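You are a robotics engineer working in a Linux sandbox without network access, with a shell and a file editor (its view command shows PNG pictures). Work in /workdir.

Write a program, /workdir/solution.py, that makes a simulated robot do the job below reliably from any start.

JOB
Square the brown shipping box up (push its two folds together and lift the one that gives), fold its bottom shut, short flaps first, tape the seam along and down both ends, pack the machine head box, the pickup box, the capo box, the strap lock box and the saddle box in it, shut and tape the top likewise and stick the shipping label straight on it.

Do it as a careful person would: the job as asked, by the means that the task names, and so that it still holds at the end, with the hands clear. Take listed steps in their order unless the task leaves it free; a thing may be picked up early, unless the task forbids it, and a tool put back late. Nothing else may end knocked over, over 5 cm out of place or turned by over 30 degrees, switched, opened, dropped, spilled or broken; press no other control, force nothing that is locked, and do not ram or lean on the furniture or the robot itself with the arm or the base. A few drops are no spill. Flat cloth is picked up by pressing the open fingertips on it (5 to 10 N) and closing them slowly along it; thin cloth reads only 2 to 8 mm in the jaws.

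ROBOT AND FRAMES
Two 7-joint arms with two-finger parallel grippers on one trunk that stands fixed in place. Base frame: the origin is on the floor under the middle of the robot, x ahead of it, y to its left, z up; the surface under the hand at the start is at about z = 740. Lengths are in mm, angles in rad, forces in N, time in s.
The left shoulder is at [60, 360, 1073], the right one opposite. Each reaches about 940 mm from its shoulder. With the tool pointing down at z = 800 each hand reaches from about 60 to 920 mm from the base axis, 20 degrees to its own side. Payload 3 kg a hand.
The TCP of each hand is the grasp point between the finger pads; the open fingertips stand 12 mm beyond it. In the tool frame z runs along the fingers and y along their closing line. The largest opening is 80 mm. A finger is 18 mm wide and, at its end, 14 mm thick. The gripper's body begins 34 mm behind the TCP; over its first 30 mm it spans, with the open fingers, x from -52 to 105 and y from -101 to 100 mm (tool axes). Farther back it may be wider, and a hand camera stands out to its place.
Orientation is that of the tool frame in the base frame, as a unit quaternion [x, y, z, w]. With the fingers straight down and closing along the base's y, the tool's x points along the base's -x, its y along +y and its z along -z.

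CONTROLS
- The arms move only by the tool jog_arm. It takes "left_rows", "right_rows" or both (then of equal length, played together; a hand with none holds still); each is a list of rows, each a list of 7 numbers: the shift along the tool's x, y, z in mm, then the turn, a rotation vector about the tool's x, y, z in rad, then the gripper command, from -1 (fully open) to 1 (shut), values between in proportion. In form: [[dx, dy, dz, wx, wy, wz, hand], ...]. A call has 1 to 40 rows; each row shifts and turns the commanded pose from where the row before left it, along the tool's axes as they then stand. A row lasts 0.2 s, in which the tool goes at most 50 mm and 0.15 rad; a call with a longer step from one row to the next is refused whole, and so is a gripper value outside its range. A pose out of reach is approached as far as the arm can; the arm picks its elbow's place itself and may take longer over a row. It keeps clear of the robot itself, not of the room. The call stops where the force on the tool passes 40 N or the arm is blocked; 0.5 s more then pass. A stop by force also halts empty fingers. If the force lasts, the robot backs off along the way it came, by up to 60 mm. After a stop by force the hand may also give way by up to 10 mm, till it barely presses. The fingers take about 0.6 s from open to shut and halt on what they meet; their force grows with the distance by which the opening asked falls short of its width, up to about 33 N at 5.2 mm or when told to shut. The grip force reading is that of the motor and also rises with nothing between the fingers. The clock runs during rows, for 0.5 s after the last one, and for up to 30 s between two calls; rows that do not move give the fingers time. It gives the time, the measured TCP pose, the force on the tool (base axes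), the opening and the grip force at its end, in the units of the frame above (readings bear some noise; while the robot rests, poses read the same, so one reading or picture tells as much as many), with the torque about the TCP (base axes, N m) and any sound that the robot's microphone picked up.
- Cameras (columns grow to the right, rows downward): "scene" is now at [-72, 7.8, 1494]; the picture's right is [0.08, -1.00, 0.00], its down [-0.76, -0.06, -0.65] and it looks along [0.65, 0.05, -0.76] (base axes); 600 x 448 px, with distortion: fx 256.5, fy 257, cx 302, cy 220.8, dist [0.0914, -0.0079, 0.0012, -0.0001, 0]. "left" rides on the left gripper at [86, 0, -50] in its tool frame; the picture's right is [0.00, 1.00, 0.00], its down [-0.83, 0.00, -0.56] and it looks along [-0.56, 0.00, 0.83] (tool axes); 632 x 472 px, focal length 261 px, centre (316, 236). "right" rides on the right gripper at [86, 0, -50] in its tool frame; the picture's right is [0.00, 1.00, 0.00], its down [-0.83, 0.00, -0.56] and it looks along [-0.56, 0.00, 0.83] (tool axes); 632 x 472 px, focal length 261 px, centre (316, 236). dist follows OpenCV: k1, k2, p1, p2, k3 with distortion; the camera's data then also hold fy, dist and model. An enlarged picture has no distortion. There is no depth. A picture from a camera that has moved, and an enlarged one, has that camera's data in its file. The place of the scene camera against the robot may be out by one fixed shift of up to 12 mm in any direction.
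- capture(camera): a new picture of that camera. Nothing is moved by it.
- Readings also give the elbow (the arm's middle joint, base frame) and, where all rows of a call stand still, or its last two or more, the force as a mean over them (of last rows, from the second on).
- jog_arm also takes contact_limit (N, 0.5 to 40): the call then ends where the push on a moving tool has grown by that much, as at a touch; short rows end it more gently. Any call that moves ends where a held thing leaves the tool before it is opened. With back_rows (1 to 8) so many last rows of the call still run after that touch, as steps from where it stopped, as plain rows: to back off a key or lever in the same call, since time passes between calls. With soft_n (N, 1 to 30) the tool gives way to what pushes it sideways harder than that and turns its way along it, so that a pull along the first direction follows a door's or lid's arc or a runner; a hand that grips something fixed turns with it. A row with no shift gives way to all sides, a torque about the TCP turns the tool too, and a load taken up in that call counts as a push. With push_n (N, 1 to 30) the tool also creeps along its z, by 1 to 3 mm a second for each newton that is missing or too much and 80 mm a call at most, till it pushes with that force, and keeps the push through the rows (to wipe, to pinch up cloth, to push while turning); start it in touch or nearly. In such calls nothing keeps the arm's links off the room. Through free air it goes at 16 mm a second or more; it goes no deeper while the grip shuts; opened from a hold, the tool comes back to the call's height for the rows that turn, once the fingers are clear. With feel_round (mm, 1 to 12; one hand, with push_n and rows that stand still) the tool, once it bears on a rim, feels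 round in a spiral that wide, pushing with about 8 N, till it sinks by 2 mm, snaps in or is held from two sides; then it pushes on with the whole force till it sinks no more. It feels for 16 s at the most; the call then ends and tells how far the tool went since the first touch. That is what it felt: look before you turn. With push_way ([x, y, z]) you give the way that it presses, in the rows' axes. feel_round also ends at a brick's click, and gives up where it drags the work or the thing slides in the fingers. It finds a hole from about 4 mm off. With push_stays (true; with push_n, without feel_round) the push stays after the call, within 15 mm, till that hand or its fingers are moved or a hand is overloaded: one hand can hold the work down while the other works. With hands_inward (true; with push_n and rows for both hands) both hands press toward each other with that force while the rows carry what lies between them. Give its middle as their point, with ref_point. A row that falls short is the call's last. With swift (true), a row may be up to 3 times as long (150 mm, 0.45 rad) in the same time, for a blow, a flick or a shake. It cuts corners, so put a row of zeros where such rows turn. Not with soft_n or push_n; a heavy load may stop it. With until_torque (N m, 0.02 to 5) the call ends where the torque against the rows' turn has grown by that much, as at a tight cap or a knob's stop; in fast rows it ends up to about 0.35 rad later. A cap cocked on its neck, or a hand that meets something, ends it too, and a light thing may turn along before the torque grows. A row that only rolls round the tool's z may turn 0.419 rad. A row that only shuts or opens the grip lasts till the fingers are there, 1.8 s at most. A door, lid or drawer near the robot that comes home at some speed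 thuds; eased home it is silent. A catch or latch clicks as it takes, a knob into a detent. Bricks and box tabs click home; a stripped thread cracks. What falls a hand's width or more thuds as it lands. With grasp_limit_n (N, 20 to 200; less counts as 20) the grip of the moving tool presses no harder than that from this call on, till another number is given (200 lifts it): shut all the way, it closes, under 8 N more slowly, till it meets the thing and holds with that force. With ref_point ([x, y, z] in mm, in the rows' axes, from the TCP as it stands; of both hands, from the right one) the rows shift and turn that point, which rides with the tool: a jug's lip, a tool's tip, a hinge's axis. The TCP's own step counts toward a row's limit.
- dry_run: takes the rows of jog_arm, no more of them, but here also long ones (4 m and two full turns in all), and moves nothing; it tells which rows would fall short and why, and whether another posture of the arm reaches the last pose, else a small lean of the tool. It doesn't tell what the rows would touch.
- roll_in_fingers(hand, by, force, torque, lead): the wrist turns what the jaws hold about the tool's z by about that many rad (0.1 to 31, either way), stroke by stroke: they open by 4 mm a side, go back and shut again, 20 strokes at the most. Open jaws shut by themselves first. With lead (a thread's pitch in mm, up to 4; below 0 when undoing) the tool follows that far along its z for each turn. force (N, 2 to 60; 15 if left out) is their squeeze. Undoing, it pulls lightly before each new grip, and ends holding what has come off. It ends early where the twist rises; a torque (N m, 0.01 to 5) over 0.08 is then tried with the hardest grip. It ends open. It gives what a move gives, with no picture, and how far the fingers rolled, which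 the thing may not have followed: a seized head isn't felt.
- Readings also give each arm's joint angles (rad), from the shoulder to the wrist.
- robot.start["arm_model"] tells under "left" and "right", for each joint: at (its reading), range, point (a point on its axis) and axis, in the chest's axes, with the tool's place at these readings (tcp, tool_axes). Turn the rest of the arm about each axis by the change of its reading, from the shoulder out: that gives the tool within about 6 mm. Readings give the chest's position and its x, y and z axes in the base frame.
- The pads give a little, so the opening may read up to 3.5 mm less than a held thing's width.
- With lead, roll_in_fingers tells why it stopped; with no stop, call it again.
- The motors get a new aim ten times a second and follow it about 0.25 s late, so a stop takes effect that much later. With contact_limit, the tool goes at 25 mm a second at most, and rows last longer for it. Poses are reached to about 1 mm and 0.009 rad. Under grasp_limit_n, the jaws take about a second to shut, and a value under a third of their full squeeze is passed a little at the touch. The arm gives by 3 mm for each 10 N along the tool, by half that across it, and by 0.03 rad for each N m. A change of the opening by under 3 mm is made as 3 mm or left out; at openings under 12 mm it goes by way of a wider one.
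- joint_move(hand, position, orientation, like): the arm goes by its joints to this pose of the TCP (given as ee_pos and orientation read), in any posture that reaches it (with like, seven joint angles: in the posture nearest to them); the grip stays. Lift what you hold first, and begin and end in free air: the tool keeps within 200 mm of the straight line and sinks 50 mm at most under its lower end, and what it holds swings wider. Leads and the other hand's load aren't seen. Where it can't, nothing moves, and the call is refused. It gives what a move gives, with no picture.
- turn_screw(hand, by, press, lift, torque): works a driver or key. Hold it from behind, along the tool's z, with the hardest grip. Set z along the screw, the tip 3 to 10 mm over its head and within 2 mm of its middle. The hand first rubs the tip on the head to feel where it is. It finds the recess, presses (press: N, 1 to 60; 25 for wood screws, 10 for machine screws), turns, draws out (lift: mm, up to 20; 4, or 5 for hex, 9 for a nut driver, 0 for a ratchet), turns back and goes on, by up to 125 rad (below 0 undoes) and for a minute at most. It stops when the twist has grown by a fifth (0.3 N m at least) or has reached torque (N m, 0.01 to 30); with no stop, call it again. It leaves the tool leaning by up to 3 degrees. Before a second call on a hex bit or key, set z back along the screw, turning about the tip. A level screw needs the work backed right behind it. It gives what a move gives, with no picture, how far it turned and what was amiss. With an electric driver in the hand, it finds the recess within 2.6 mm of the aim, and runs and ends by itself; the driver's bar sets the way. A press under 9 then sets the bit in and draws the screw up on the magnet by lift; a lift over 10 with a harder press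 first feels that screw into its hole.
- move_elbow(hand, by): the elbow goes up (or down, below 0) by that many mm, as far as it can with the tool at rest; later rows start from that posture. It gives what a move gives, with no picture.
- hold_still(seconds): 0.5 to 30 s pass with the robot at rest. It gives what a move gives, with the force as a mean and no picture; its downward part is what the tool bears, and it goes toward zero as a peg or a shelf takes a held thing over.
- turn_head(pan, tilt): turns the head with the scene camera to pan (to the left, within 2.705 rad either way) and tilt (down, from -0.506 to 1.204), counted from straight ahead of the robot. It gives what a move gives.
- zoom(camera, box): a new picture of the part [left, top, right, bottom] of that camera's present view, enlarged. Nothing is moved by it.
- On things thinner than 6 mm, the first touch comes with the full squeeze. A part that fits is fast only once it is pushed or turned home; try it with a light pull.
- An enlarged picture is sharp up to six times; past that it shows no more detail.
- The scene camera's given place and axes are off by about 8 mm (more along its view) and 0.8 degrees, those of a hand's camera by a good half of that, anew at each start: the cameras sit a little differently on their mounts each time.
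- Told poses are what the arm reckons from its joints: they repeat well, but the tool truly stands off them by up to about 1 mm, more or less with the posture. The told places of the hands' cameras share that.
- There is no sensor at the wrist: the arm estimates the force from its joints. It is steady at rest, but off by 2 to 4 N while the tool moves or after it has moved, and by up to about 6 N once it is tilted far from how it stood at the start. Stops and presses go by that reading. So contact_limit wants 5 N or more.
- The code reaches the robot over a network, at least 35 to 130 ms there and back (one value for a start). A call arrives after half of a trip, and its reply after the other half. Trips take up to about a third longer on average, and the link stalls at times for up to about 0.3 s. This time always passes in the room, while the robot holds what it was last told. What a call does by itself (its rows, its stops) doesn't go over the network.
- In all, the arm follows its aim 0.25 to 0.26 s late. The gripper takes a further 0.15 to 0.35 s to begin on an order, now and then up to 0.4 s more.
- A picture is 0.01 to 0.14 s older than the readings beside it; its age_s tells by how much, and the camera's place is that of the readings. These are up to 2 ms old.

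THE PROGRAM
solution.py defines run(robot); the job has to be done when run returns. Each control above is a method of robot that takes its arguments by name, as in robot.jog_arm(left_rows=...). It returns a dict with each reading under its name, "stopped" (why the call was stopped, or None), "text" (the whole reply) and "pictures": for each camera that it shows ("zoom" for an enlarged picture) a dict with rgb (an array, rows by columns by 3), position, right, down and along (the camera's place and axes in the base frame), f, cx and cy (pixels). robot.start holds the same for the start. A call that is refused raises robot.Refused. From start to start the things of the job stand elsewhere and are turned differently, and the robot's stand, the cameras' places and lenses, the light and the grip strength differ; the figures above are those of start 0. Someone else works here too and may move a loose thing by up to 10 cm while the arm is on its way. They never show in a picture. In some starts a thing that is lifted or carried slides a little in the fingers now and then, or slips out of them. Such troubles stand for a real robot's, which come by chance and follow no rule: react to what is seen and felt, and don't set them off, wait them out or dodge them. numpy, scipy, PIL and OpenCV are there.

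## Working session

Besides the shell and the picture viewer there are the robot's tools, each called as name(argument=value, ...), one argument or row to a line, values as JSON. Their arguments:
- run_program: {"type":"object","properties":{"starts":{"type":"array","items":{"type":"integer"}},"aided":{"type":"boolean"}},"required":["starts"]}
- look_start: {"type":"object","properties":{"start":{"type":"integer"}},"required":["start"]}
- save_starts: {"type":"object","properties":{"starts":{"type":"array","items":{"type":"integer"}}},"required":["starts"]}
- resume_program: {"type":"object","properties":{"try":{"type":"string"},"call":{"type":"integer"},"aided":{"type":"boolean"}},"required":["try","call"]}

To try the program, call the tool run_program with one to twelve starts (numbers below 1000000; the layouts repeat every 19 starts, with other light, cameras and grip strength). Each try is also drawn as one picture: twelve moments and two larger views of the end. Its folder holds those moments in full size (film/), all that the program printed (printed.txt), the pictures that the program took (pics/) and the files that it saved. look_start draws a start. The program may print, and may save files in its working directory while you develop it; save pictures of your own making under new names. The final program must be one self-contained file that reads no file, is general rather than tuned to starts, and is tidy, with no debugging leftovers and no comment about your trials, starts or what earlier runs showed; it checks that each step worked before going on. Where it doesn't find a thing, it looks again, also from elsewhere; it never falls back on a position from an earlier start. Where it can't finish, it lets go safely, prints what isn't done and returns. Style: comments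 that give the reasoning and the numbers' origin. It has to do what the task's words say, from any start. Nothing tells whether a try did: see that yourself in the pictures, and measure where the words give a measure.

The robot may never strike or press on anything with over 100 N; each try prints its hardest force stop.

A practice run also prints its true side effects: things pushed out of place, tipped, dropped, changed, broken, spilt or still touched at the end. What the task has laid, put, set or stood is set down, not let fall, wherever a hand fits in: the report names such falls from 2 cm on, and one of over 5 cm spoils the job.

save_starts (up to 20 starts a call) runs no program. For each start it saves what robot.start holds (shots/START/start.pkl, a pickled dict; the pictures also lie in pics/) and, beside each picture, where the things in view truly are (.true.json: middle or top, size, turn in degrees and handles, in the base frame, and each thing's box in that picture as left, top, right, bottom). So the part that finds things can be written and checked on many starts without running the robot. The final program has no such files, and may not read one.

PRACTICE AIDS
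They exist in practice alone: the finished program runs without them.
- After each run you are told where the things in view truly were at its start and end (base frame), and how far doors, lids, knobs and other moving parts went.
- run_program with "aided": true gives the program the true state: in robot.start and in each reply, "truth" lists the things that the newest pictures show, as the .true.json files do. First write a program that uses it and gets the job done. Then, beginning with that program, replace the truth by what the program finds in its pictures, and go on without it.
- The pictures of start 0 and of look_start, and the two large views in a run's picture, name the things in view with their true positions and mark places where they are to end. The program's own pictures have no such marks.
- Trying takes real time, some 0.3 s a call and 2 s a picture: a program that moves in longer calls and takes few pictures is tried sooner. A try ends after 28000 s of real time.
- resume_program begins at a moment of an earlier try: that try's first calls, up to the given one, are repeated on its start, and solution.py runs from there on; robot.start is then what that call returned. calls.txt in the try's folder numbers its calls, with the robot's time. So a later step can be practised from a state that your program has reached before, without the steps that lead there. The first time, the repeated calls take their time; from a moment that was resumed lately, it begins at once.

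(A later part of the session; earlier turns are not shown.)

View /tmp/m.png

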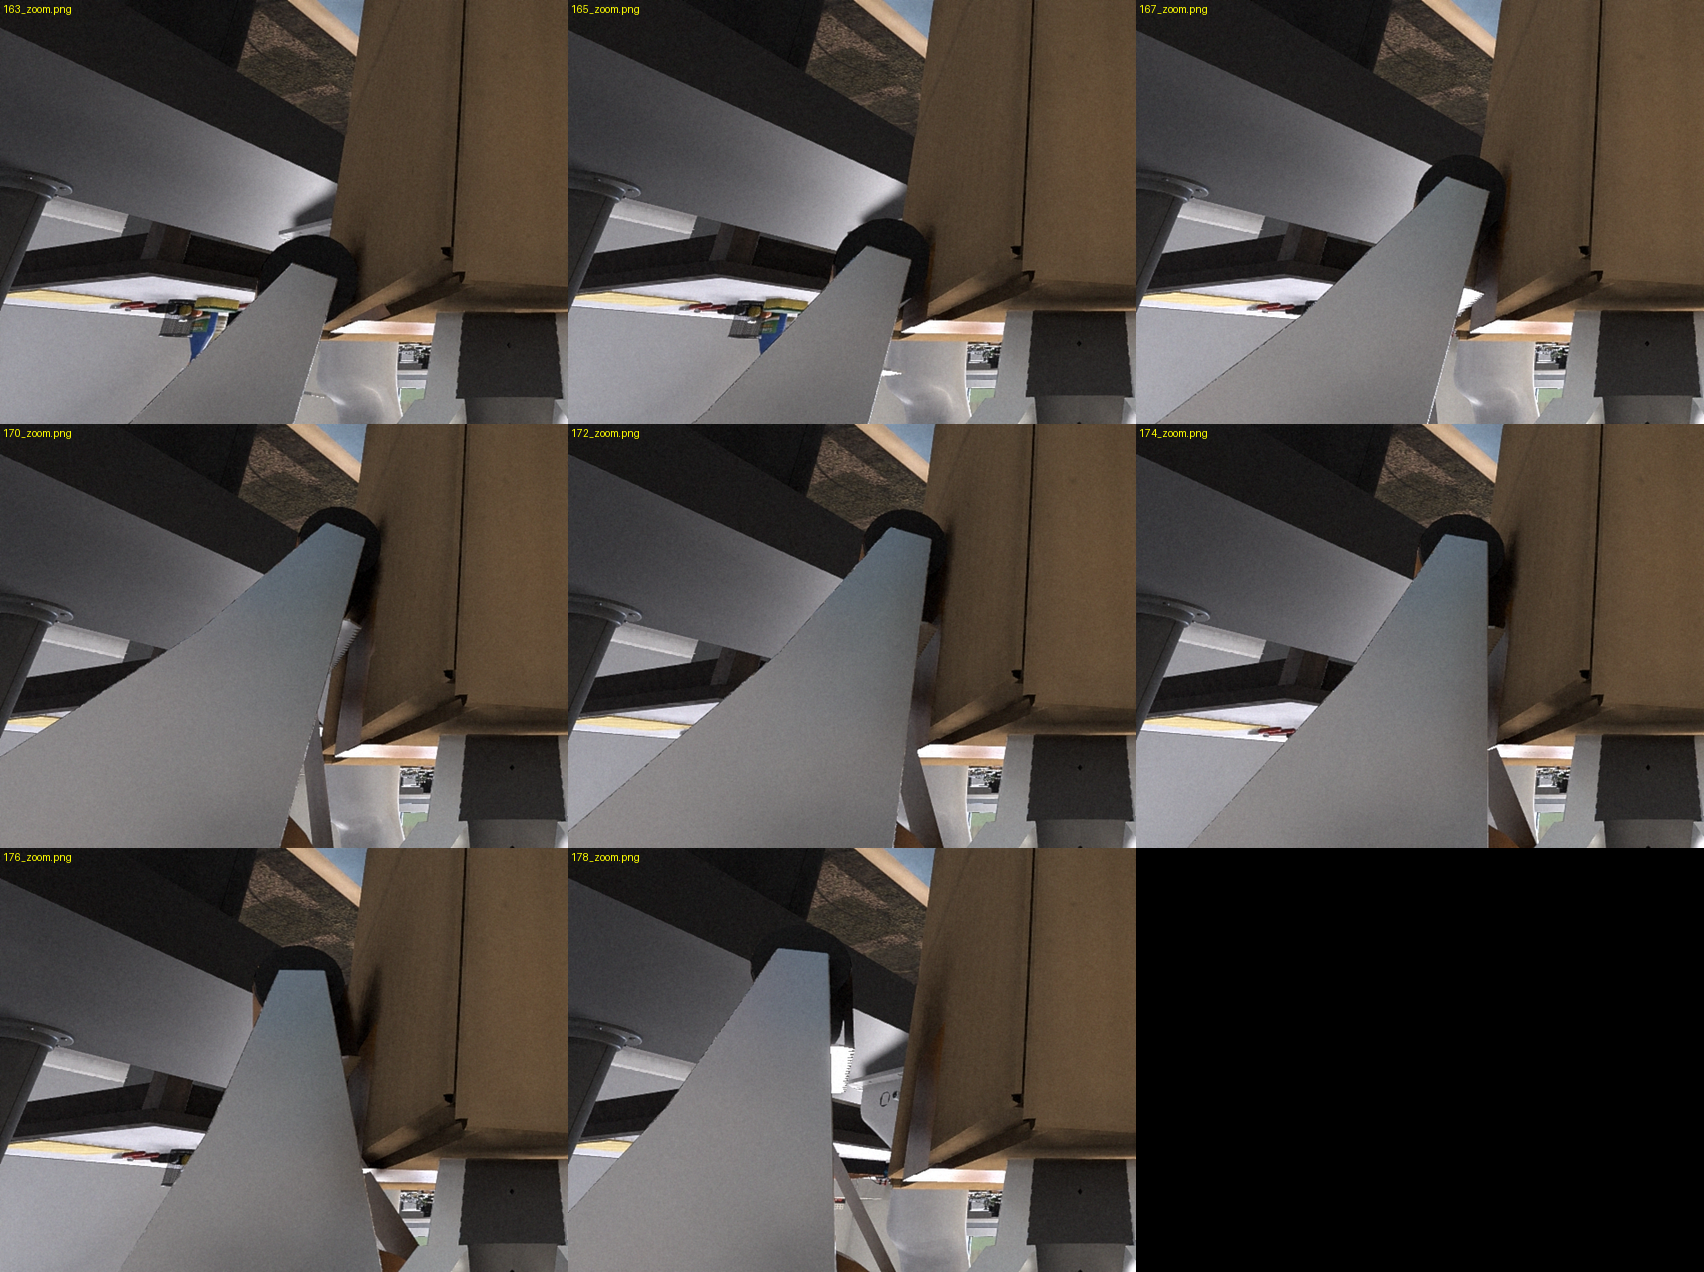

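```bash
cd /workdir; cat src/a_geom.py src/b_arm.py
```

```text
"""Erect a shipping carton, tape it, pack five small boxes in it, close it and label it.

Lengths are in mm and angles in degrees, except joint angles and the robot's rows (rad).
A pose is a pair (position, rotation matrix) in the base frame.
"""
import math

import cv2
import numpy as np
from scipy.optimize import least_squares
from scipy.spatial.transform import Rotation

X, Y, Z = np.eye(3)
HANDS = ("left", "right")
ORIGIN = (np.zeros(3), np.eye(3))
TABLE = 740.0   # the bench's top, as the task gives it


class Failed(Exception):
    """A step did not work out; the text says what was seen or felt."""


# ---------------------------------------------------------------- geometry

def unit(v):
    v = np.asarray(v, float)
    return v / np.linalg.norm(v)


def sin(deg):
    return math.sin(math.radians(deg))


def cos(deg):
    return math.cos(math.radians(deg))


def wrap(deg, period=360.0):
    return (deg + period / 2) % period - period / 2


def heading(v):
    return math.degrees(math.atan2(v[1], v[0]))


def slope(deg):
    """The direction that rises by deg from x."""
    return np.array([cos(deg), 0.0, sin(deg)])


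def rot(axis, deg):
    return Rotation.from_rotvec(unit(axis) * math.radians(deg)).as_matrix()


def frame(z, x):
    """The rotation whose z axis is z and whose x axis comes nearest to x."""
    z = unit(z)
    x = unit(np.asarray(x, float) - z * np.dot(x, z))
    return np.column_stack([x, np.cross(z, x), z])


def turn_between(R0, R1):
    """The turn from R0 to R1 as a rotation vector in R0's axes (rad)."""
    return Rotation.from_matrix(R0.T @ R1).as_rotvec()


def compose(a, b):
    return a[0] + a[1] @ b[0], a[1] @ b[1]


def inverse(a):
    return -a[1].T @ a[0], a[1].T


def place(pose, points):
    """Points given in a pose's frame, in the base frame."""
    return np.asarray(points, float) @ pose[1].T + pose[0]


def local(pose, points):
    return (np.asarray(points, float) - pose[0]) @ pose[1]


def spot(point, yaw=0.0):
    """An upright pose."""
    return np.asarray(point, float), rot(Z, yaw)


def within(base, phases):
    """A plan given in the frame base, in the base frame. A plan is a list of phases {hand: poses}."""
    return [{hand: [compose(base, pose) for pose in poses] for hand, poses in phase.items()} for phase in phases]


def chain(phases):
    """A plan as one path for each of its hands; a hand waits through the phases without it."""
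    paths = {}
    for hand in HANDS:
        own = [phase[hand] for phase in phases if hand in phase]
        for phase in phases if own else []:
            path = paths.setdefault(hand, [])
            path += phase.get(hand) or (path[-1:] or own[0][:1]) * len(next(iter(phase.values())))
    return paths


def apart(a, b):
    """How far two poses are from each other, in mm and in degrees."""
    return np.linalg.norm(a[0] - b[0]), math.degrees(np.linalg.norm(turn_between(a[1], b[1])))


def shifted(pose, by):
    return pose[0] + by, pose[1]


def tool_at(point, R, feature):
    """The tool pose that brings a point of the hand (tool axes) to a point of the room."""
    return np.asarray(point, float) - R @ np.asarray(feature, float), R


def between(a, b, share):
    turn = Rotation.from_rotvec(turn_between(a[1], b[1]) * share).as_matrix()
    return a[0] + (b[0] - a[0]) * share, a[1] @ turn


def densify(paths, step, turn):
    """Cuts the legs of equally long paths into pieces of at most step mm and turn rad.

    Returns the poses after each piece, and for each the index of the waypoint it leads to.
    """
    out, legs = {hand: [] for hand in paths}, []
    for k in range(1, len(next(iter(paths.values())))):
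        n = max(max(np.linalg.norm(p[k][0] - p[k - 1][0]) / step,
                    np.linalg.norm(turn_between(p[k - 1][1], p[k][1])) / turn) for p in paths.values())
        n = max(1, math.ceil(n - 1e-6))
        legs += [k] * n
        for hand, p in paths.items():
            out[hand] += [between(p[k - 1], p[k], (i + 1) / n) for i in range(n)]
    return out, legs


def steps(a, b, size):
    """Values from a to b, both included, at most size apart."""
    return np.linspace(a, b, max(1, math.ceil(abs(b - a) / size)) + 1)


# ---------------------------------------------------------------- the arms' model and posture planning

# The hand in tool axes. The fingertips are 12 beyond the TCP and 18 wide; the body is a bar of
# 38 x 200; a block sits on its -x side, and the camera on a stalk on its +x side.
TIP, FINGER_HALF_WIDTH, FINGER_THICK = 12.0, 9.0, 14.0
HAND_BALLS = ([(0, y, z, 25) for y in (-80, -48, -16, 16, 48, 80) for z in (-57, -86)]
              + [(-36, 0, -56, 22), (-36, 0, -76, 22), (93, 0, -64, 21), (58, 0, -79, 12)])
JOINT_MARGIN = 0.12   # rad; nearer to a limit the controller leaves the least-motion rule
ARM_GAP = 15.0        # what the arms are to keep from the room and from each other


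class Arm:
    """Kinematics of one arm for many postures at once, and its shape as a set of balls."""

    def __init__(self, model, chest):
        self.at = np.array(model["at"])
        self.low, self.high = np.array(model["range"]).T
        self.points = np.array(model["point"]) + chest
        self.axes = np.array([unit(a) for a in model["axis"]])
        self.tool = (np.array(model["tcp"]) + chest,
                     Rotation.from_matrix(np.array(model["tool_axes"]).T).as_matrix())
        self.cross = np.array([np.cross(np.eye(3), a) for a in self.axes])
        shoulder, upper, elbow, wrist = self.points[[0, 2, 3, 4]]
        fore = self.axes[4] * np.sign(self.axes[4] @ (wrist - elbow))
        links = [(0, shoulder - 150 * Z, 75), (0, shoulder - 270 * Z, 90),
                 (1, shoulder + 0.45 * (upper - shoulder), 65), (2, shoulder + 0.8 * (upper - shoulder), 65),
                 (3, wrist - 300 * fore, 65), (4, wrist - 215 * fore, 62), (5, wrist, 51),
                 (5, place(self.tool, [0, 0, -232]), 52), (5, place(self.tool, [0, 0, -185]), 50),
                 (6, place(self.tool, [0, 0, -135]), 47)]
        for side in (-1, 1):   # the joints' drums, and the forearm's bridge, taken on both sides
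            links += [(1, shoulder + 70 * side * self.axes[1], 66), (2, elbow + 55 * side * self.axes[3], 60),
                      (4, wrist - 125 * fore + 60 * side * self.axes[5], 48),
                      (4, wrist + 70 * side * self.axes[5], 51), (6, place(self.tool, [0, 68 * side, -130]), 26)]
        self.links = sorted(links, key=lambda ball: ball[0])
        self.opening = 80.0
        self.load = []   # balls (x, y, z, radius in tool axes) round what the hand holds

    def frames(self, Q):
        """Each link's motion from the model's posture, as turns (n, 7, 3, 3) and shifts (n, 7, 3)."""
        angle = (Q - self.at)[..., None, None]
        own = np.eye(3) + np.sin(angle) * self.cross + (1 - np.cos(angle)) * (self.cross @ self.cross)
        own_shift = self.points - np.einsum("njab,jb->nja", own, self.points)
        turns, shifts = own.copy(), own_shift.copy()
        for j in range(1, 7):
            turns[:, j] = turns[:, j - 1] @ own[:, j]
            shifts[:, j] = shifts[:, j - 1] + np.einsum("nab,nb->na", turns[:, j - 1], own_shift[:, j])
        return turns, shifts

    def pose(self, q):
        turns, shifts = self.frames(np.asarray(q)[None])
        return compose((shifts[0, 6], turns[0, 6]), self.tool)

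    def step_to(self, Q, pose, damping=1e-5):
        """One least-motion step of the postures Q towards a pose; also how far off they were."""
        turns, shifts = self.frames(Q)
        p, R = turns[:, 6] @ self.tool[0] + shifts[:, 6], turns[:, 6] @ self.tool[1]
        axes = np.einsum("njab,jb->nja", turns, self.axes)
        points = np.einsum("njab,jb->nja", turns, self.points) + shifts
        Jt = np.concatenate([np.cross(axes, p[:, None] - points) / 1000, axes], axis=2)
        error = np.hstack([(pose[0] - p) / 1000, Rotation.from_matrix(pose[1] @ R.transpose(0, 2, 1)).as_rotvec()])
        dq = (Jt @ np.linalg.solve(Jt.transpose(0, 2, 1) @ Jt + damping * np.eye(6), error[..., None]))[..., 0]
        dq *= np.minimum(1, 0.5 / (np.abs(dq).max(axis=1, keepdims=True) + 1e-9))
        return Q + dq, np.linalg.norm(error, axis=1)

    def postures(self, pose, near, rng):
        """A spread of postures that reach a pose: random ones drawn to it, then their neighbours."""
        Q = np.vstack([near, near + rng.normal(0, 0.5, (30, 7)), rng.uniform(self.low, self.high, (220, 7))])
        for rounds in (35, 12):
            for _ in range(rounds):
                Q, off = self.step_to(np.clip(Q, self.low + JOINT_MARGIN, self.high - JOINT_MARGIN), pose, 1e-3)
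            Q = Q[off < 2e-3]
            Q = Q[~np.tril(np.abs(Q[:, None] - Q).max(axis=2) < 0.1, -1).any(axis=1)]
            if rounds == 12 or not len(Q):
                return Q
            Q = np.vstack([Q] + [Q + rng.normal(0, 0.35, Q.shape) for _ in range(4)])

    def follow(self, Q, poses):
        """The postures (n, t, 7) in which the controller would take the tool through the poses.

        Also gives each one's reserve: under 0 it meets a joint's limit or a singular posture.
        """
        track, reserve = [], np.full(len(Q), 9.0)
        for pose in poses:
            before = Q
            for _ in range(3):
                Q, off = self.step_to(Q, pose)
            margin = np.minimum(Q - self.low, self.high - Q).min(axis=1)
            reserve = np.minimum.reduce([reserve, margin / JOINT_MARGIN - 1, (2e-3 - off) * 2e3,
                                         (0.42 - np.abs(Q - before).max(axis=1)) * 8, (Q[:, 3] - 0.6) * 4])
            track.append(Q)
        return np.stack(track, axis=1), reserve

    def balls(self, Q):
        """Centres (n, k, 3), radii and link numbers of the balls; 7 is the hand, 8 its fingers and load."""
        fingers = [(0, side * (self.opening / 2 + out), z, radius)
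                   for side in (-1, 1) for out, z, radius in ((7, 2, 11), (12, -20, 14))]
        rows = (self.links + [(7, place(self.tool, b[:3]), b[3]) for b in HAND_BALLS]
                + [(8, place(self.tool, b[:3]), b[3]) for b in fingers + self.load])
        link = np.array([row[0] for row in rows])
        turns, shifts = self.frames(Q)
        own = np.minimum(link, 6)
        centres = np.einsum("nkab,kb->nka", turns[:, own], np.array([row[1] for row in rows])) + shifts[:, own]
        return centres, np.array([row[2] for row in rows], float), link


def ball_gap(a, ra, b, rb):
    """The least gap between two sets of balls, for each of n moments."""
    square = ((a * a).sum(-1)[:, :, None] + (b * b).sum(-1)[:, None] - 2 * a @ b.transpose(0, 2, 1))
    return (np.sqrt(np.maximum(square, 0)) - ra[:, None] - rb).min(axis=(1, 2))


class Solid:
    """A part of a thing: a block, or with round=True a cylinder about its z. Sizes are halves."""

    def __init__(self, centre, half, colour=None, turn=np.eye(3), round=False):
        self.pose, self.half = (np.asarray(centre, float), turn), np.asarray(half, float)
        self.colour, self.round = colour, round

    def gaps(self, points):
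        out = np.abs(local(self.pose, points))
        if self.round:
            out = np.stack([np.hypot(out[..., 0], out[..., 1]), out[..., 2]], axis=-1) - self.half[1:]
        else:
            out = out - self.half
        return np.linalg.norm(np.maximum(out, 0), axis=-1) + np.minimum(out.max(-1), 0)


class Room:
    """What the arms must keep clear of: the bench's top, the wall at the left, and the things."""

    def __init__(self):
        self.wall = (np.array([0.0, 520.0, 0.0]), -Y)   # a point and the normal; cautious until it is seen
        self.front = (np.array([450.0, 0.0, 0.0]), X)   # the bench's near edge, likewise
        self.things = {}                               # name: (pose, solids)

    def gaps(self, centres, radii, skip=()):
        gap = (centres - self.wall[0]) @ self.wall[1]
        if "bench" not in skip:
            gap = np.minimum(gap, centres[..., 2] - TABLE)
        for name, (pose, solids) in self.things.items():
            if name not in skip:
                points = local(pose, centres)
                gap = np.minimum.reduce([gap] + [solid.gaps(points) for solid in solids])
        return gap - radii

    def space(self, pose, half, skip):
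        """How far a footprint of that half length and width would be from the things; under 0 if off the bench."""
        points = place(pose, [(x, y, 20) for x in steps(-half[0], half[0], 25) for y in steps(-half[1], half[1], 25)])
        inside = ((points - self.front[0]) @ self.front[1]).min()
        return self.gaps(points, 0, ["bench", *skip]).min() if inside > 0 else inside


class Planner:
    """Picks postures for tool paths, and finds free ways from one posture to another."""

    def __init__(self, start, room):
        chest = np.array(start["chest position"])
        self.arms = {hand: Arm(start["arm_model"][hand], chest) for hand in HANDS}
        self.room = room
        self.rng = np.random.default_rng(0)

    def clearance(self, hand, Q, touch=None):
        """How far the postures Q keep from the room and from the arm's own base and upper arm.

        With touch (names of things) the hand is at work on them, along a path that the step
        itself lays out: the hand is not held off those things, nor the fingers off the bench.
        """
        centres, radii, link = self.arms[hand].balls(Q)

        def from_room(links, skip=()):
            mine = np.isin(link, links)
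            return self.room.gaps(centres[:, mine], radii[mine], skip).min(axis=1)

        def from_own(links, others):
            mine, theirs = np.isin(link, links), np.isin(link, others)
            return ball_gap(centres[:, mine], radii[mine], centres[:, theirs], radii[theirs])

        # The hand's balls are generous by a few mm and its place is known exactly: at work it may come nearer.
        nearer, skip = (0, []) if touch is None else (ARM_GAP, list(touch))
        return np.minimum.reduce([
            from_room([2, 3]), from_room([4, 5, 6], skip), from_room([4, 5, 6]) + nearer, from_room([7], skip) + nearer,
            from_room([8], skip if touch is None else skip + ["bench"]) + nearer,
            from_own([5, 6, 7, 8], [0, 1]), from_own([7, 8], [2, 3])])

    def shape(self, hand, Q, at_work=False):
        """An arm's balls as (centres, radii); at work the hands may come nearer to each other, as to the room."""
        centres, radii, link = self.arms[hand].balls(Q)
        return centres, radii - at_work * ARM_GAP / 2 * (link >= 7)

    def mutual(self, left, right):
        return ball_gap(*self.shape("left", left), *self.shape("right", right))

    def guard(self, hand, now, poses):
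        """Refuses a move that would take the arm's links into the wall or the bench.

        At a joint's limit the controller swings the elbow in a way that cannot be foreseen.
        """
        arm = self.arms[hand]
        track = np.vstack([now, arm.follow(now[None], poses)[0][0]])
        margins = np.minimum(track - arm.low, arm.high - track).min(axis=1)
        if margins.min() < min(0.02, margins[0] - 0.01):
            raise Failed(f"the {hand} arm would meet a joint's limit")
        centres, radii, link = arm.balls(track)
        links = (link >= 2) & (link < 7)
        gaps = self.room.gaps(centres[:, links], radii[links], self.room.things).min(axis=1)
        if gaps.min() < min(0, gaps[0] - 2):
            raise Failed(f"the {hand} arm would touch the wall or the bench")

    def tracks(self, hand, poses, now, touch, stay=False):
        """The usable ways to play the poses as (worth, track), best first; with stay, from now alone."""
        arm = self.arms[hand]
        Q = now[None] if stay else arm.postures(poses[0], now, self.rng)
        if not len(Q):
            return []
        tracks, reserve = arm.follow(Q, poses)
        found = []
        for track, spare in zip(tracks, reserve):
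            if spare > -0.5:
                spare = min(spare, self.clearance(hand, track, touch).min() / ARM_GAP - 1, 1.5)
                found.append((spare - 0.08 * np.abs(track[0] - now).sum(), spare, track))
        return sorted((f for f in found if f[1] > -0.5), key=lambda f: -f[0])

    def choose(self, phases, now, touch, stay=()):
        """Postures for a plan: (reserve, {hand: track}), or (-9, None).

        A hand that is not in the first phase stays as it is until its own, and gets there by the joints.
        """
        dense, legs = densify({hand: [p[0]] + p for hand, p in chain(phases).items()}, 30, 0.12)
        ends = np.cumsum([len(next(iter(phase.values()))) for phase in phases])
        options = {}
        for hand in HANDS:
            found = [(9, 9, np.tile(now[hand], (len(legs), 1)))]
            if hand in dense:
                found = self.tracks(hand, dense[hand], now[hand], touch, hand in stay)[:40]
                joins = next(k for k, phase in enumerate(phases) if hand in phase)
                for _, _, track in found if joins else []:
                    track[:np.searchsorted(legs, ends[joins - 1], "right")] = now[hand]
            options[hand] = [(*option, self.shape(hand, option[2], True)) for option in found]
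        best = (-99, -9, None)
        for worth_l, spare_l, left, shape_l in options["left"]:
            for worth_r, spare_r, right, shape_r in options["right"]:
                if min(worth_l, worth_r) > best[0]:
                    spare = min(spare_l, spare_r, ball_gap(*shape_l, *shape_r).min() / ARM_GAP - 1)
                    worth = spare + min(worth_l - spare_l, worth_r - spare_r)
                    if spare > -0.5 and worth > best[0]:
                        best = (worth, spare, {"left": left, "right": right})
        return best[1:]

    def way(self, hand, now, goal, direct=True):
        """Joint waypoints from the present posture to the goal, clear of everything, or None."""
        arm, other = self.arms[hand], now["left" if hand == "right" else "right"]

        def gaps(Q):
            pair = (Q, other[None]) if hand == "left" else (other[None], Q)
            return np.minimum(self.clearance(hand, Q), self.mutual(*pair))

        ends = np.array([now[hand], goal])
        end_gaps = gaps(ends) - 3

        def free(a, b):
            # Near its ends the way may be as tight as they are; elsewhere it keeps a wide berth.
            Q = np.linspace(a, b, 2 + int(np.abs(b - a).sum() / 0.06))
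            need = (end_gaps + 40 * np.abs(Q[:, None] - ends).max(axis=2)).min(axis=1)
            return bool(np.all(gaps(Q) >= np.minimum(need, 2 * ARM_GAP)))

        if direct and free(*ends):
            return [goal]
        trees = [([ends[0]], [-1]), ([ends[1]], [-1])]
        for k in range(2500):   # two trees of free postures grow until they see each other
            (nodes, parents), (far_nodes, far_parents) = trees[k % 2], trees[1 - k % 2]
            aim = ends[0] + (ends[1] - ends[0]) * self.rng.random() + self.rng.normal(0, 0.4 + k / 1500, 7)
            aim = np.clip(aim, arm.low + JOINT_MARGIN, arm.high - JOINT_MARGIN)
            i = int(np.argmin(np.linalg.norm(np.array(nodes) - aim, axis=1)))
            new = nodes[i] + (aim - nodes[i]) * min(1, 0.8 / np.linalg.norm(aim - nodes[i]))
            if not free(nodes[i], new):
                continue
            nodes.append(new)
            parents.append(i)
            j = int(np.argmin(np.linalg.norm(np.array(far_nodes) - new, axis=1)))
            if free(new, far_nodes[j]):
                halves = [self.branch(nodes, parents, len(nodes) - 1), self.branch(far_nodes, far_parents, j)]
                chain = halves[k % 2][::-1] + halves[1 - k % 2]
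                short, i = [], 0
                while i < len(chain) - 1:
                    i = next(j for j in range(len(chain) - 1 - (i == 0), i, -1)
                             if j == i + 1 or free(chain[i], chain[j]))
                    short.append(chain[i])
                return short
        return None

    @staticmethod
    def branch(nodes, parents, i):
        chain = []
        while i >= 0:
            chain.append(nodes[i])
            i = parents[i]
        return chain
```

```bash
cd /workdir; cat src/c_rig.py src/d_things.py src/e_sight.py src/h_run.py
```

```text
# ---------------------------------------------------------------- driving the robot

ROW_STEP, ROW_TURN = 45.0, 0.14   # a little under the limits of a row
PARKED = {"left": np.array([0.1, -1.1, 0.0, 2.65, 0.0, 1.55, 0.1]),
          "right": np.array([-0.5, -1.1, 0.0, 2.65, 0.0, 1.55, -0.5])}


class Rig:
    """Moves the hands along poses in the base frame and keeps the latest readings."""

    def __init__(self, robot):
        self.robot, self.reply = robot, robot.start
        self.room = Room()
        self.planner = Planner(robot.start, self.room)
        # Rows count from the commanded pose, which under load is not the measured one.
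        self.aim = {hand: self.pose(hand) for hand in HANDS}
        self.jaws = {hand: self.opening(hand) for hand in HANDS}

    def pose(self, hand):
        return (np.array(self.reply[hand + "_ee_pos"], float),
                Rotation.from_quat(self.reply[hand + "_orientation"]).as_matrix())

    def force(self, hand):
        return np.array(self.reply[hand + "_contact_force"], float)

    def opening(self, hand):
        return float(self.reply[hand + "_grip_width"])

    def joints(self):
        return {hand: np.array(self.reply[hand + "_joint angles"], float) for hand in HANDS}

    def play(self, rows, **options):
        """Plays rows {hand: rows}, 40 to a call; returns why it stopped, or None."""
        for i in range(0, len(next(iter(rows.values()))), 40):
            self.reply = self.robot.jog_arm(**{hand + "_rows": r[i:i + 40] for hand, r in rows.items()}, **options)
            if self.reply["stopped"]:
                break
        return self.reply["stopped"]

    def move(self, paths, step=ROW_STEP, turn=ROW_TURN, jaws=None, may_stop=False, **options):
        """Takes the hands through waypoints {hand: poses}, opened to jaws {hand: mm}."""
        self.jaws.update(jaws or {})
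        dense, _ = densify({hand: [self.aim[hand]] + p for hand, p in paths.items()}, step, turn)
        rows = {}
        for hand, poses in dense.items():
            self.planner.guard(hand, self.joints()[hand], poses)
            grip = float(np.clip(1 - self.jaws[hand] / 40, -1, 1))
            rows[hand] = [[*map(float, a[1].T @ (b[0] - a[0])), *map(float, turn_between(a[1], b[1])), grip]
                          for a, b in zip([self.aim[hand]] + poses, poses)]
        stopped = self.play(rows, **options)
        for hand, poses in dense.items():
            off = np.linalg.norm(poses[-1][0] - self.pose(hand)[0])
            askew = np.linalg.norm(turn_between(poses[-1][1], self.pose(hand)[1]))
            if not stopped and (off > 20 or askew > 0.15):   # more than the arm gives under 40 N
                stopped = f"the {hand} hand fell short by {off:.0f} mm and {askew:.2f} rad"
        for hand, poses in dense.items():
            self.aim[hand] = self.pose(hand) if stopped else poses[-1]
            self.planner.arms[hand].opening = self.opening(hand)
        if stopped and not may_stop:
            raise Failed(stopped)
        return stopped

    def grip(self, jaws, **options):
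        """Sets the openings {hand: mm} with the tools at rest, and waits for the fingers."""
        self.move({hand: [self.aim[hand]] * 3 for hand in jaws}, jaws=jaws, may_stop=True, **options)

    def take(self, widths, squeeze=200):
        """Shuts the hands on things {hand: width}; tells whether each holds something that wide."""
        self.grip({hand: 0 for hand in widths}, grasp_limit_n=squeeze)
        return all(self.holds(hand, width) for hand, width in widths.items())

    def holds(self, hand, width):
        # The pads give by up to 3.5 mm; empty jaws read nothing.
        return max(width - 5, 0.6) < self.opening(hand) < width + 4

    def press(self, hand, way, force, most):
        """Edges a hand along a way until it pushes with that force; returns how far it went.

        The force is estimated from the joints and is only steady at rest, with an offset that depends
        on the last move. So it is read between steps, against its value after the first of them.
        """
        start, gone, idle = self.aim[hand], 1.5, None
        while gone <= most:
            self.move({hand: [shifted(start, gone * way)] * 2})
            idle = self.force(hand) if idle is None else idle
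            missing = force - (idle - self.force(hand)) @ way
            if missing < 0.1 * force:
                return gone
            gone += float(np.clip(0.35 * missing, 1.5, 3.0))   # the arm gives by 0.3 mm or more for each N
        raise Failed(f"the {hand} hand met nothing to press on")

    def leg(self, hand, q, pose=None, splits=2):
        """One joint move to the posture q; a move that the robot refuses is tried in halves."""
        p, R = pose or self.planner.arms[hand].pose(q)
        try:
            self.reply = self.robot.joint_move(hand=hand, position=p.tolist(), like=q.tolist(),
                                               orientation=Rotation.from_matrix(R).as_quat().tolist())
        except self.robot.Refused:
            return (splits > 0 and self.leg(hand, (self.joints()[hand] + q) / 2, None, splits - 1)
                    and self.leg(hand, q, pose, splits - 1))
        self.aim[hand] = self.pose(hand) if self.reply["stopped"] else (p, R)
        if self.reply["stopped"]:
            raise Failed(self.reply["stopped"])
        return True

    def swing(self, hand, goal, pose):
        """Goes by the joints, through free air, into the posture goal, which reaches pose."""
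        for attempt in range(5):
            way = self.planner.way(hand, self.joints(), goal, direct=attempt == 0)
            if way is None:
                break
            chain = [self.joints()[hand]]
            for q in way:   # short legs, so that the robot's own way is the one that was checked
                chain += list(np.linspace(chain[-1], q, 2 + int(np.abs(q - chain[-1])[:6].max() / 1.0))[1:])
            if all(self.leg(hand, q, pose if q is chain[-1] else None) for q in chain[1:]):
                return
        raise Failed(f"no free way for the {hand} arm")

    def park(self, hand):
        """Folds an idle arm back over its own base, out of the other's way and the head camera's."""
        if np.abs(self.joints()[hand] - PARKED[hand]).max() > 0.25:
            self.swing(hand, PARKED[hand], self.planner.arms[hand].pose(PARKED[hand]))

    def select(self, plans, jaws, touch=(), stay=()):
        """Of the plans {key: phases}, the first that has room to spare, else the roomiest: (reserve, key, tracks).

        jaws are the openings that the plans begin with. Hands in stay keep their posture; an arm that
        has no part in a plan is taken as parked.
        """
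        best = (-9, None, None)
        for key, phases in plans.items():
            now = {hand: q if hand in stay or hand in chain(phases) else PARKED[hand]
                   for hand, q in self.joints().items()}
            for hand in HANDS:
                self.planner.arms[hand].opening = jaws.get(hand, self.opening(hand))
            spare, tracks = self.planner.choose(phases, now, touch, stay)
            if spare > best[0]:
                best = (spare, key, tracks)
            if spare > 0.2:
                break
        for hand in HANDS:
            self.planner.arms[hand].opening = self.opening(hand)
        return best

    def ready(self, plans, jaws, touch=(), stay=()):
        """Brings the hands to the start of the best plan, in postures that serve for all of it; returns its key."""
        _, key, tracks = self.select(plans, jaws, touch, stay)
        if tracks is None:
            raise Failed("no posture of the arms serves for the move")
        for hand in HANDS:
            if hand not in stay and hand not in chain(plans[key]):
                self.park(hand)
        first, now = plans[key][0], self.joints()
        hands = [hand for hand in HANDS if hand in first and hand not in stay]
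        if (self.planner.mutual(tracks["left"][:1], now["right"][None])
                < self.planner.mutual(now["left"][None], tracks["right"][:1])):
            hands.reverse()   # the arm whose goal is not in the other's way goes first
        for hand in hands:
            self.swing(hand, tracks[hand][0], first[hand][0])
        change = {hand: width for hand, width in jaws.items()
                  if hand in hands and abs(width - self.jaws[hand]) > 1}
        if change:
            self.grip(change)
        return key


# ---------------------------------------------------------------- the things and their measures

# The carton, measured in close pictures. Its creases lie on the inner faces. Its frame stands on the
# bench under its middle, x along the seam. The short flaps' creases are one board lower than the long ones'.
BOARD, FLAP, WALL = 3.6, 86.0, 101.0
HALF_LONG, HALF_SHORT = 115.0, 86.0
BOTTOM_RIM = FLAP + WALL   # height of the long flaps' creases while it stands bottom up, on its top flaps
TOP_RIM = BOARD + WALL     # and once it stands on its shut bottom
SHUT, AJAR = (90, 90), (87, 50)   # fold angles of the short and the long flaps, taped and sprung back
CARTON, TAPE_GUN, SHIPPING_LABEL, LEAFLET = "carton", "tape gun", "label", "leaflet"

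# The small boxes in the order of the task: length, width, height and colour.
GOODS = {"machine head box": (110, 50, 38, "green"), "pickup box": (96, 48, 36, "blue"),
         "capo box": (90, 40, 28, "red"), "strap lock box": (70, 42, 30, "yellow"),
         "saddle box": (80, 44, 25, "purple")}

# The tape gun lies on its side. Its frame: the middle of the roller, x from the handle to the nose, z up.
ROLLER, GUN_HALF = 12.0, 29.0
BLADE = np.array([-10.5, 25.5, 0.0])
GUN = [Solid((-105.5, 59, 0), (54, 54, GUN_HALF), "orange", round=True),
       Solid((-229.5, 33, 0), (65, 11, 14), "red"),
       Solid((0, 0, 0), (ROLLER, ROLLER, GUN_HALF), "black", round=True),
       Solid((-85, 30, -22), (85, 35, 7))]

# The label lies on its feeder. Its frame: its middle, x from the end that juts out to the other one.
# It bends at every quarter of its length; the first bend is at the feeder's edge.
LABEL_HALF, STRIP, FEEDER_HEIGHT = np.array([57.0, 46.0]), 28.5, 75.0
LABEL = [Solid((0, 0, 0), (*LABEL_HALF, 0.2), "white"),
         Solid((26, 0, -FEEDER_HEIGHT / 2), (55, 55, FEEDER_HEIGHT / 2 - 0.5), "black")]

# The leaflet is an A3 board that leans back on a prop. Its frame: the middle of its foot, y to the back.
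LEAFLET_LEAN = 27.0
LEAFLET_BOARD = [Solid(rot(X, -LEAFLET_LEAN) @ [0, 2, 148.5], (210, 2, 148.5), "white", rot(X, -LEAFLET_LEAN)),
                 Solid((0, 140, 60), (210, 55, 60))]


def goods_solids(name):
    length, width, height, colour = GOODS[name]
    return [Solid((0, 0, height / 2), (length / 2, width / 2, height / 2), colour)]


def carton_solids(shear=90.0, upper=(0, 0), lower=(0, 0)):
    """The carton's twelve boards about its middle, z along its walls.

    shear is the angle between its walls; upper and lower are the fold angles of the short and the
    long flaps at those ends.
    """
    across = rot(Z, shear) @ X
    solids = []
    for along, half, to_wall, high, kind in ((across, HALF_SHORT, HALF_LONG * X, WALL / 2 - BOARD, 0),
                                             (X, HALF_LONG, HALF_SHORT * across, WALL / 2, 1)):
        for side in (-1, 1):
            out = np.cross(Z, along) * side * (1 if kind else -1)
            middle = side * to_wall
            solids.append(Solid(middle + BOARD / 2 * out, (half, BOARD / 2, high), "brown", frame(Z, along)))
            for end, angle in ((1, upper[kind]), (-1, lower[kind])):
                way = end * cos(angle) * Z - sin(angle) * out
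                face = cos(angle) * out + end * sin(angle) * Z
                solids.append(Solid(middle + end * high * Z + FLAP / 2 * way + BOARD / 2 * face,
                                    (half - 3.3 * (1 - kind), BOARD / 2, FLAP / 2), "brown", frame(way, along)))
    return solids


def moved(solids, pose):
    return [Solid(place(pose, s.pose[0]), s.half, s.colour, pose[1] @ s.pose[1], s.round) for s in solids]


def lying_carton(shear):
    """The carton on a long wall. The frame is under the left fold's middle, x towards the right fold."""
    middle = np.array([HALF_LONG + HALF_SHORT * cos(shear), 0, BOARD + HALF_SHORT * sin(shear)])
    return moved(carton_solids(shear), (middle, rot(X, 90)))


def standing_carton(rim, shear=90.0, upper=(0, 0)):
    """The carton on one end: on its open top flaps, or on its shut bottom."""
    return moved(carton_solids(shear, upper, (0, 0) if rim == BOTTOM_RIM else SHUT), spot((rim - WALL / 2) * Z))


# ---------------------------------------------------------------- seeing

CORNERS = np.array([(i, j, k) for i in (-1, 1) for j in (-1, 1) for k in (-1, 1)], float)


def camera_pose(picture):
    axes = np.column_stack([picture["right"], picture["down"], picture["along"]])
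    return np.array(picture["position"], float), Rotation.from_matrix(axes).as_matrix()


def corners(pose, solids):
    return np.vstack([place(compose(pose, solid.pose), CORNERS * solid.half) for solid in solids])


class Sight:
    def __init__(self, rig):
        self.rig, self.things = rig, rig.room.things
        self.lenses = rig.robot.start["pictures"]
        self.mounts = {hand: compose(inverse(rig.pose(hand)), camera_pose(self.lenses[hand])) for hand in HANDS}

    def picture(self, camera, points):
        """A camera's picture, enlarged to hold the points; None if they are not in its view."""
        lens = self.lenses[camera]
        pose = camera_pose(lens) if camera == "scene" else compose(self.rig.pose(camera), self.mounts[camera])
        points = local(pose, points)
        rays = points[points[:, 2] > 10, :2] / points[points[:, 2] > 10, 2:]
        if camera == "scene":
            rays = rays * (1 + lens["dist"][0] * (rays ** 2).sum(axis=1, keepdims=True))
        size = np.array(lens["rgb"].shape[1::-1], float)
        pixels = rays * lens["f"] + [lens["cx"], lens["cy"]]
        if np.all((pixels > 0) & (pixels < size), axis=1).sum() < 0.2 * len(points):
            return None
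        low, high = np.clip(pixels, 0, size).min(axis=0), np.clip(pixels, 0, size).max(axis=0)
        half = size / 2 * np.clip(((high - low) / size).max() * 1.2 + 0.03, 1 / 6, 1)
        middle = np.clip((low + high) / 2, half, size - half)
        box = [int(v) for v in (*(middle - half), *(middle + half))]
        return self.rig.robot.zoom(camera=camera, box=box)["pictures"]["zoom"]


def run(robot):
    job = Job(robot)
    for what, step, *arguments in job.steps():
        step(*arguments)
```

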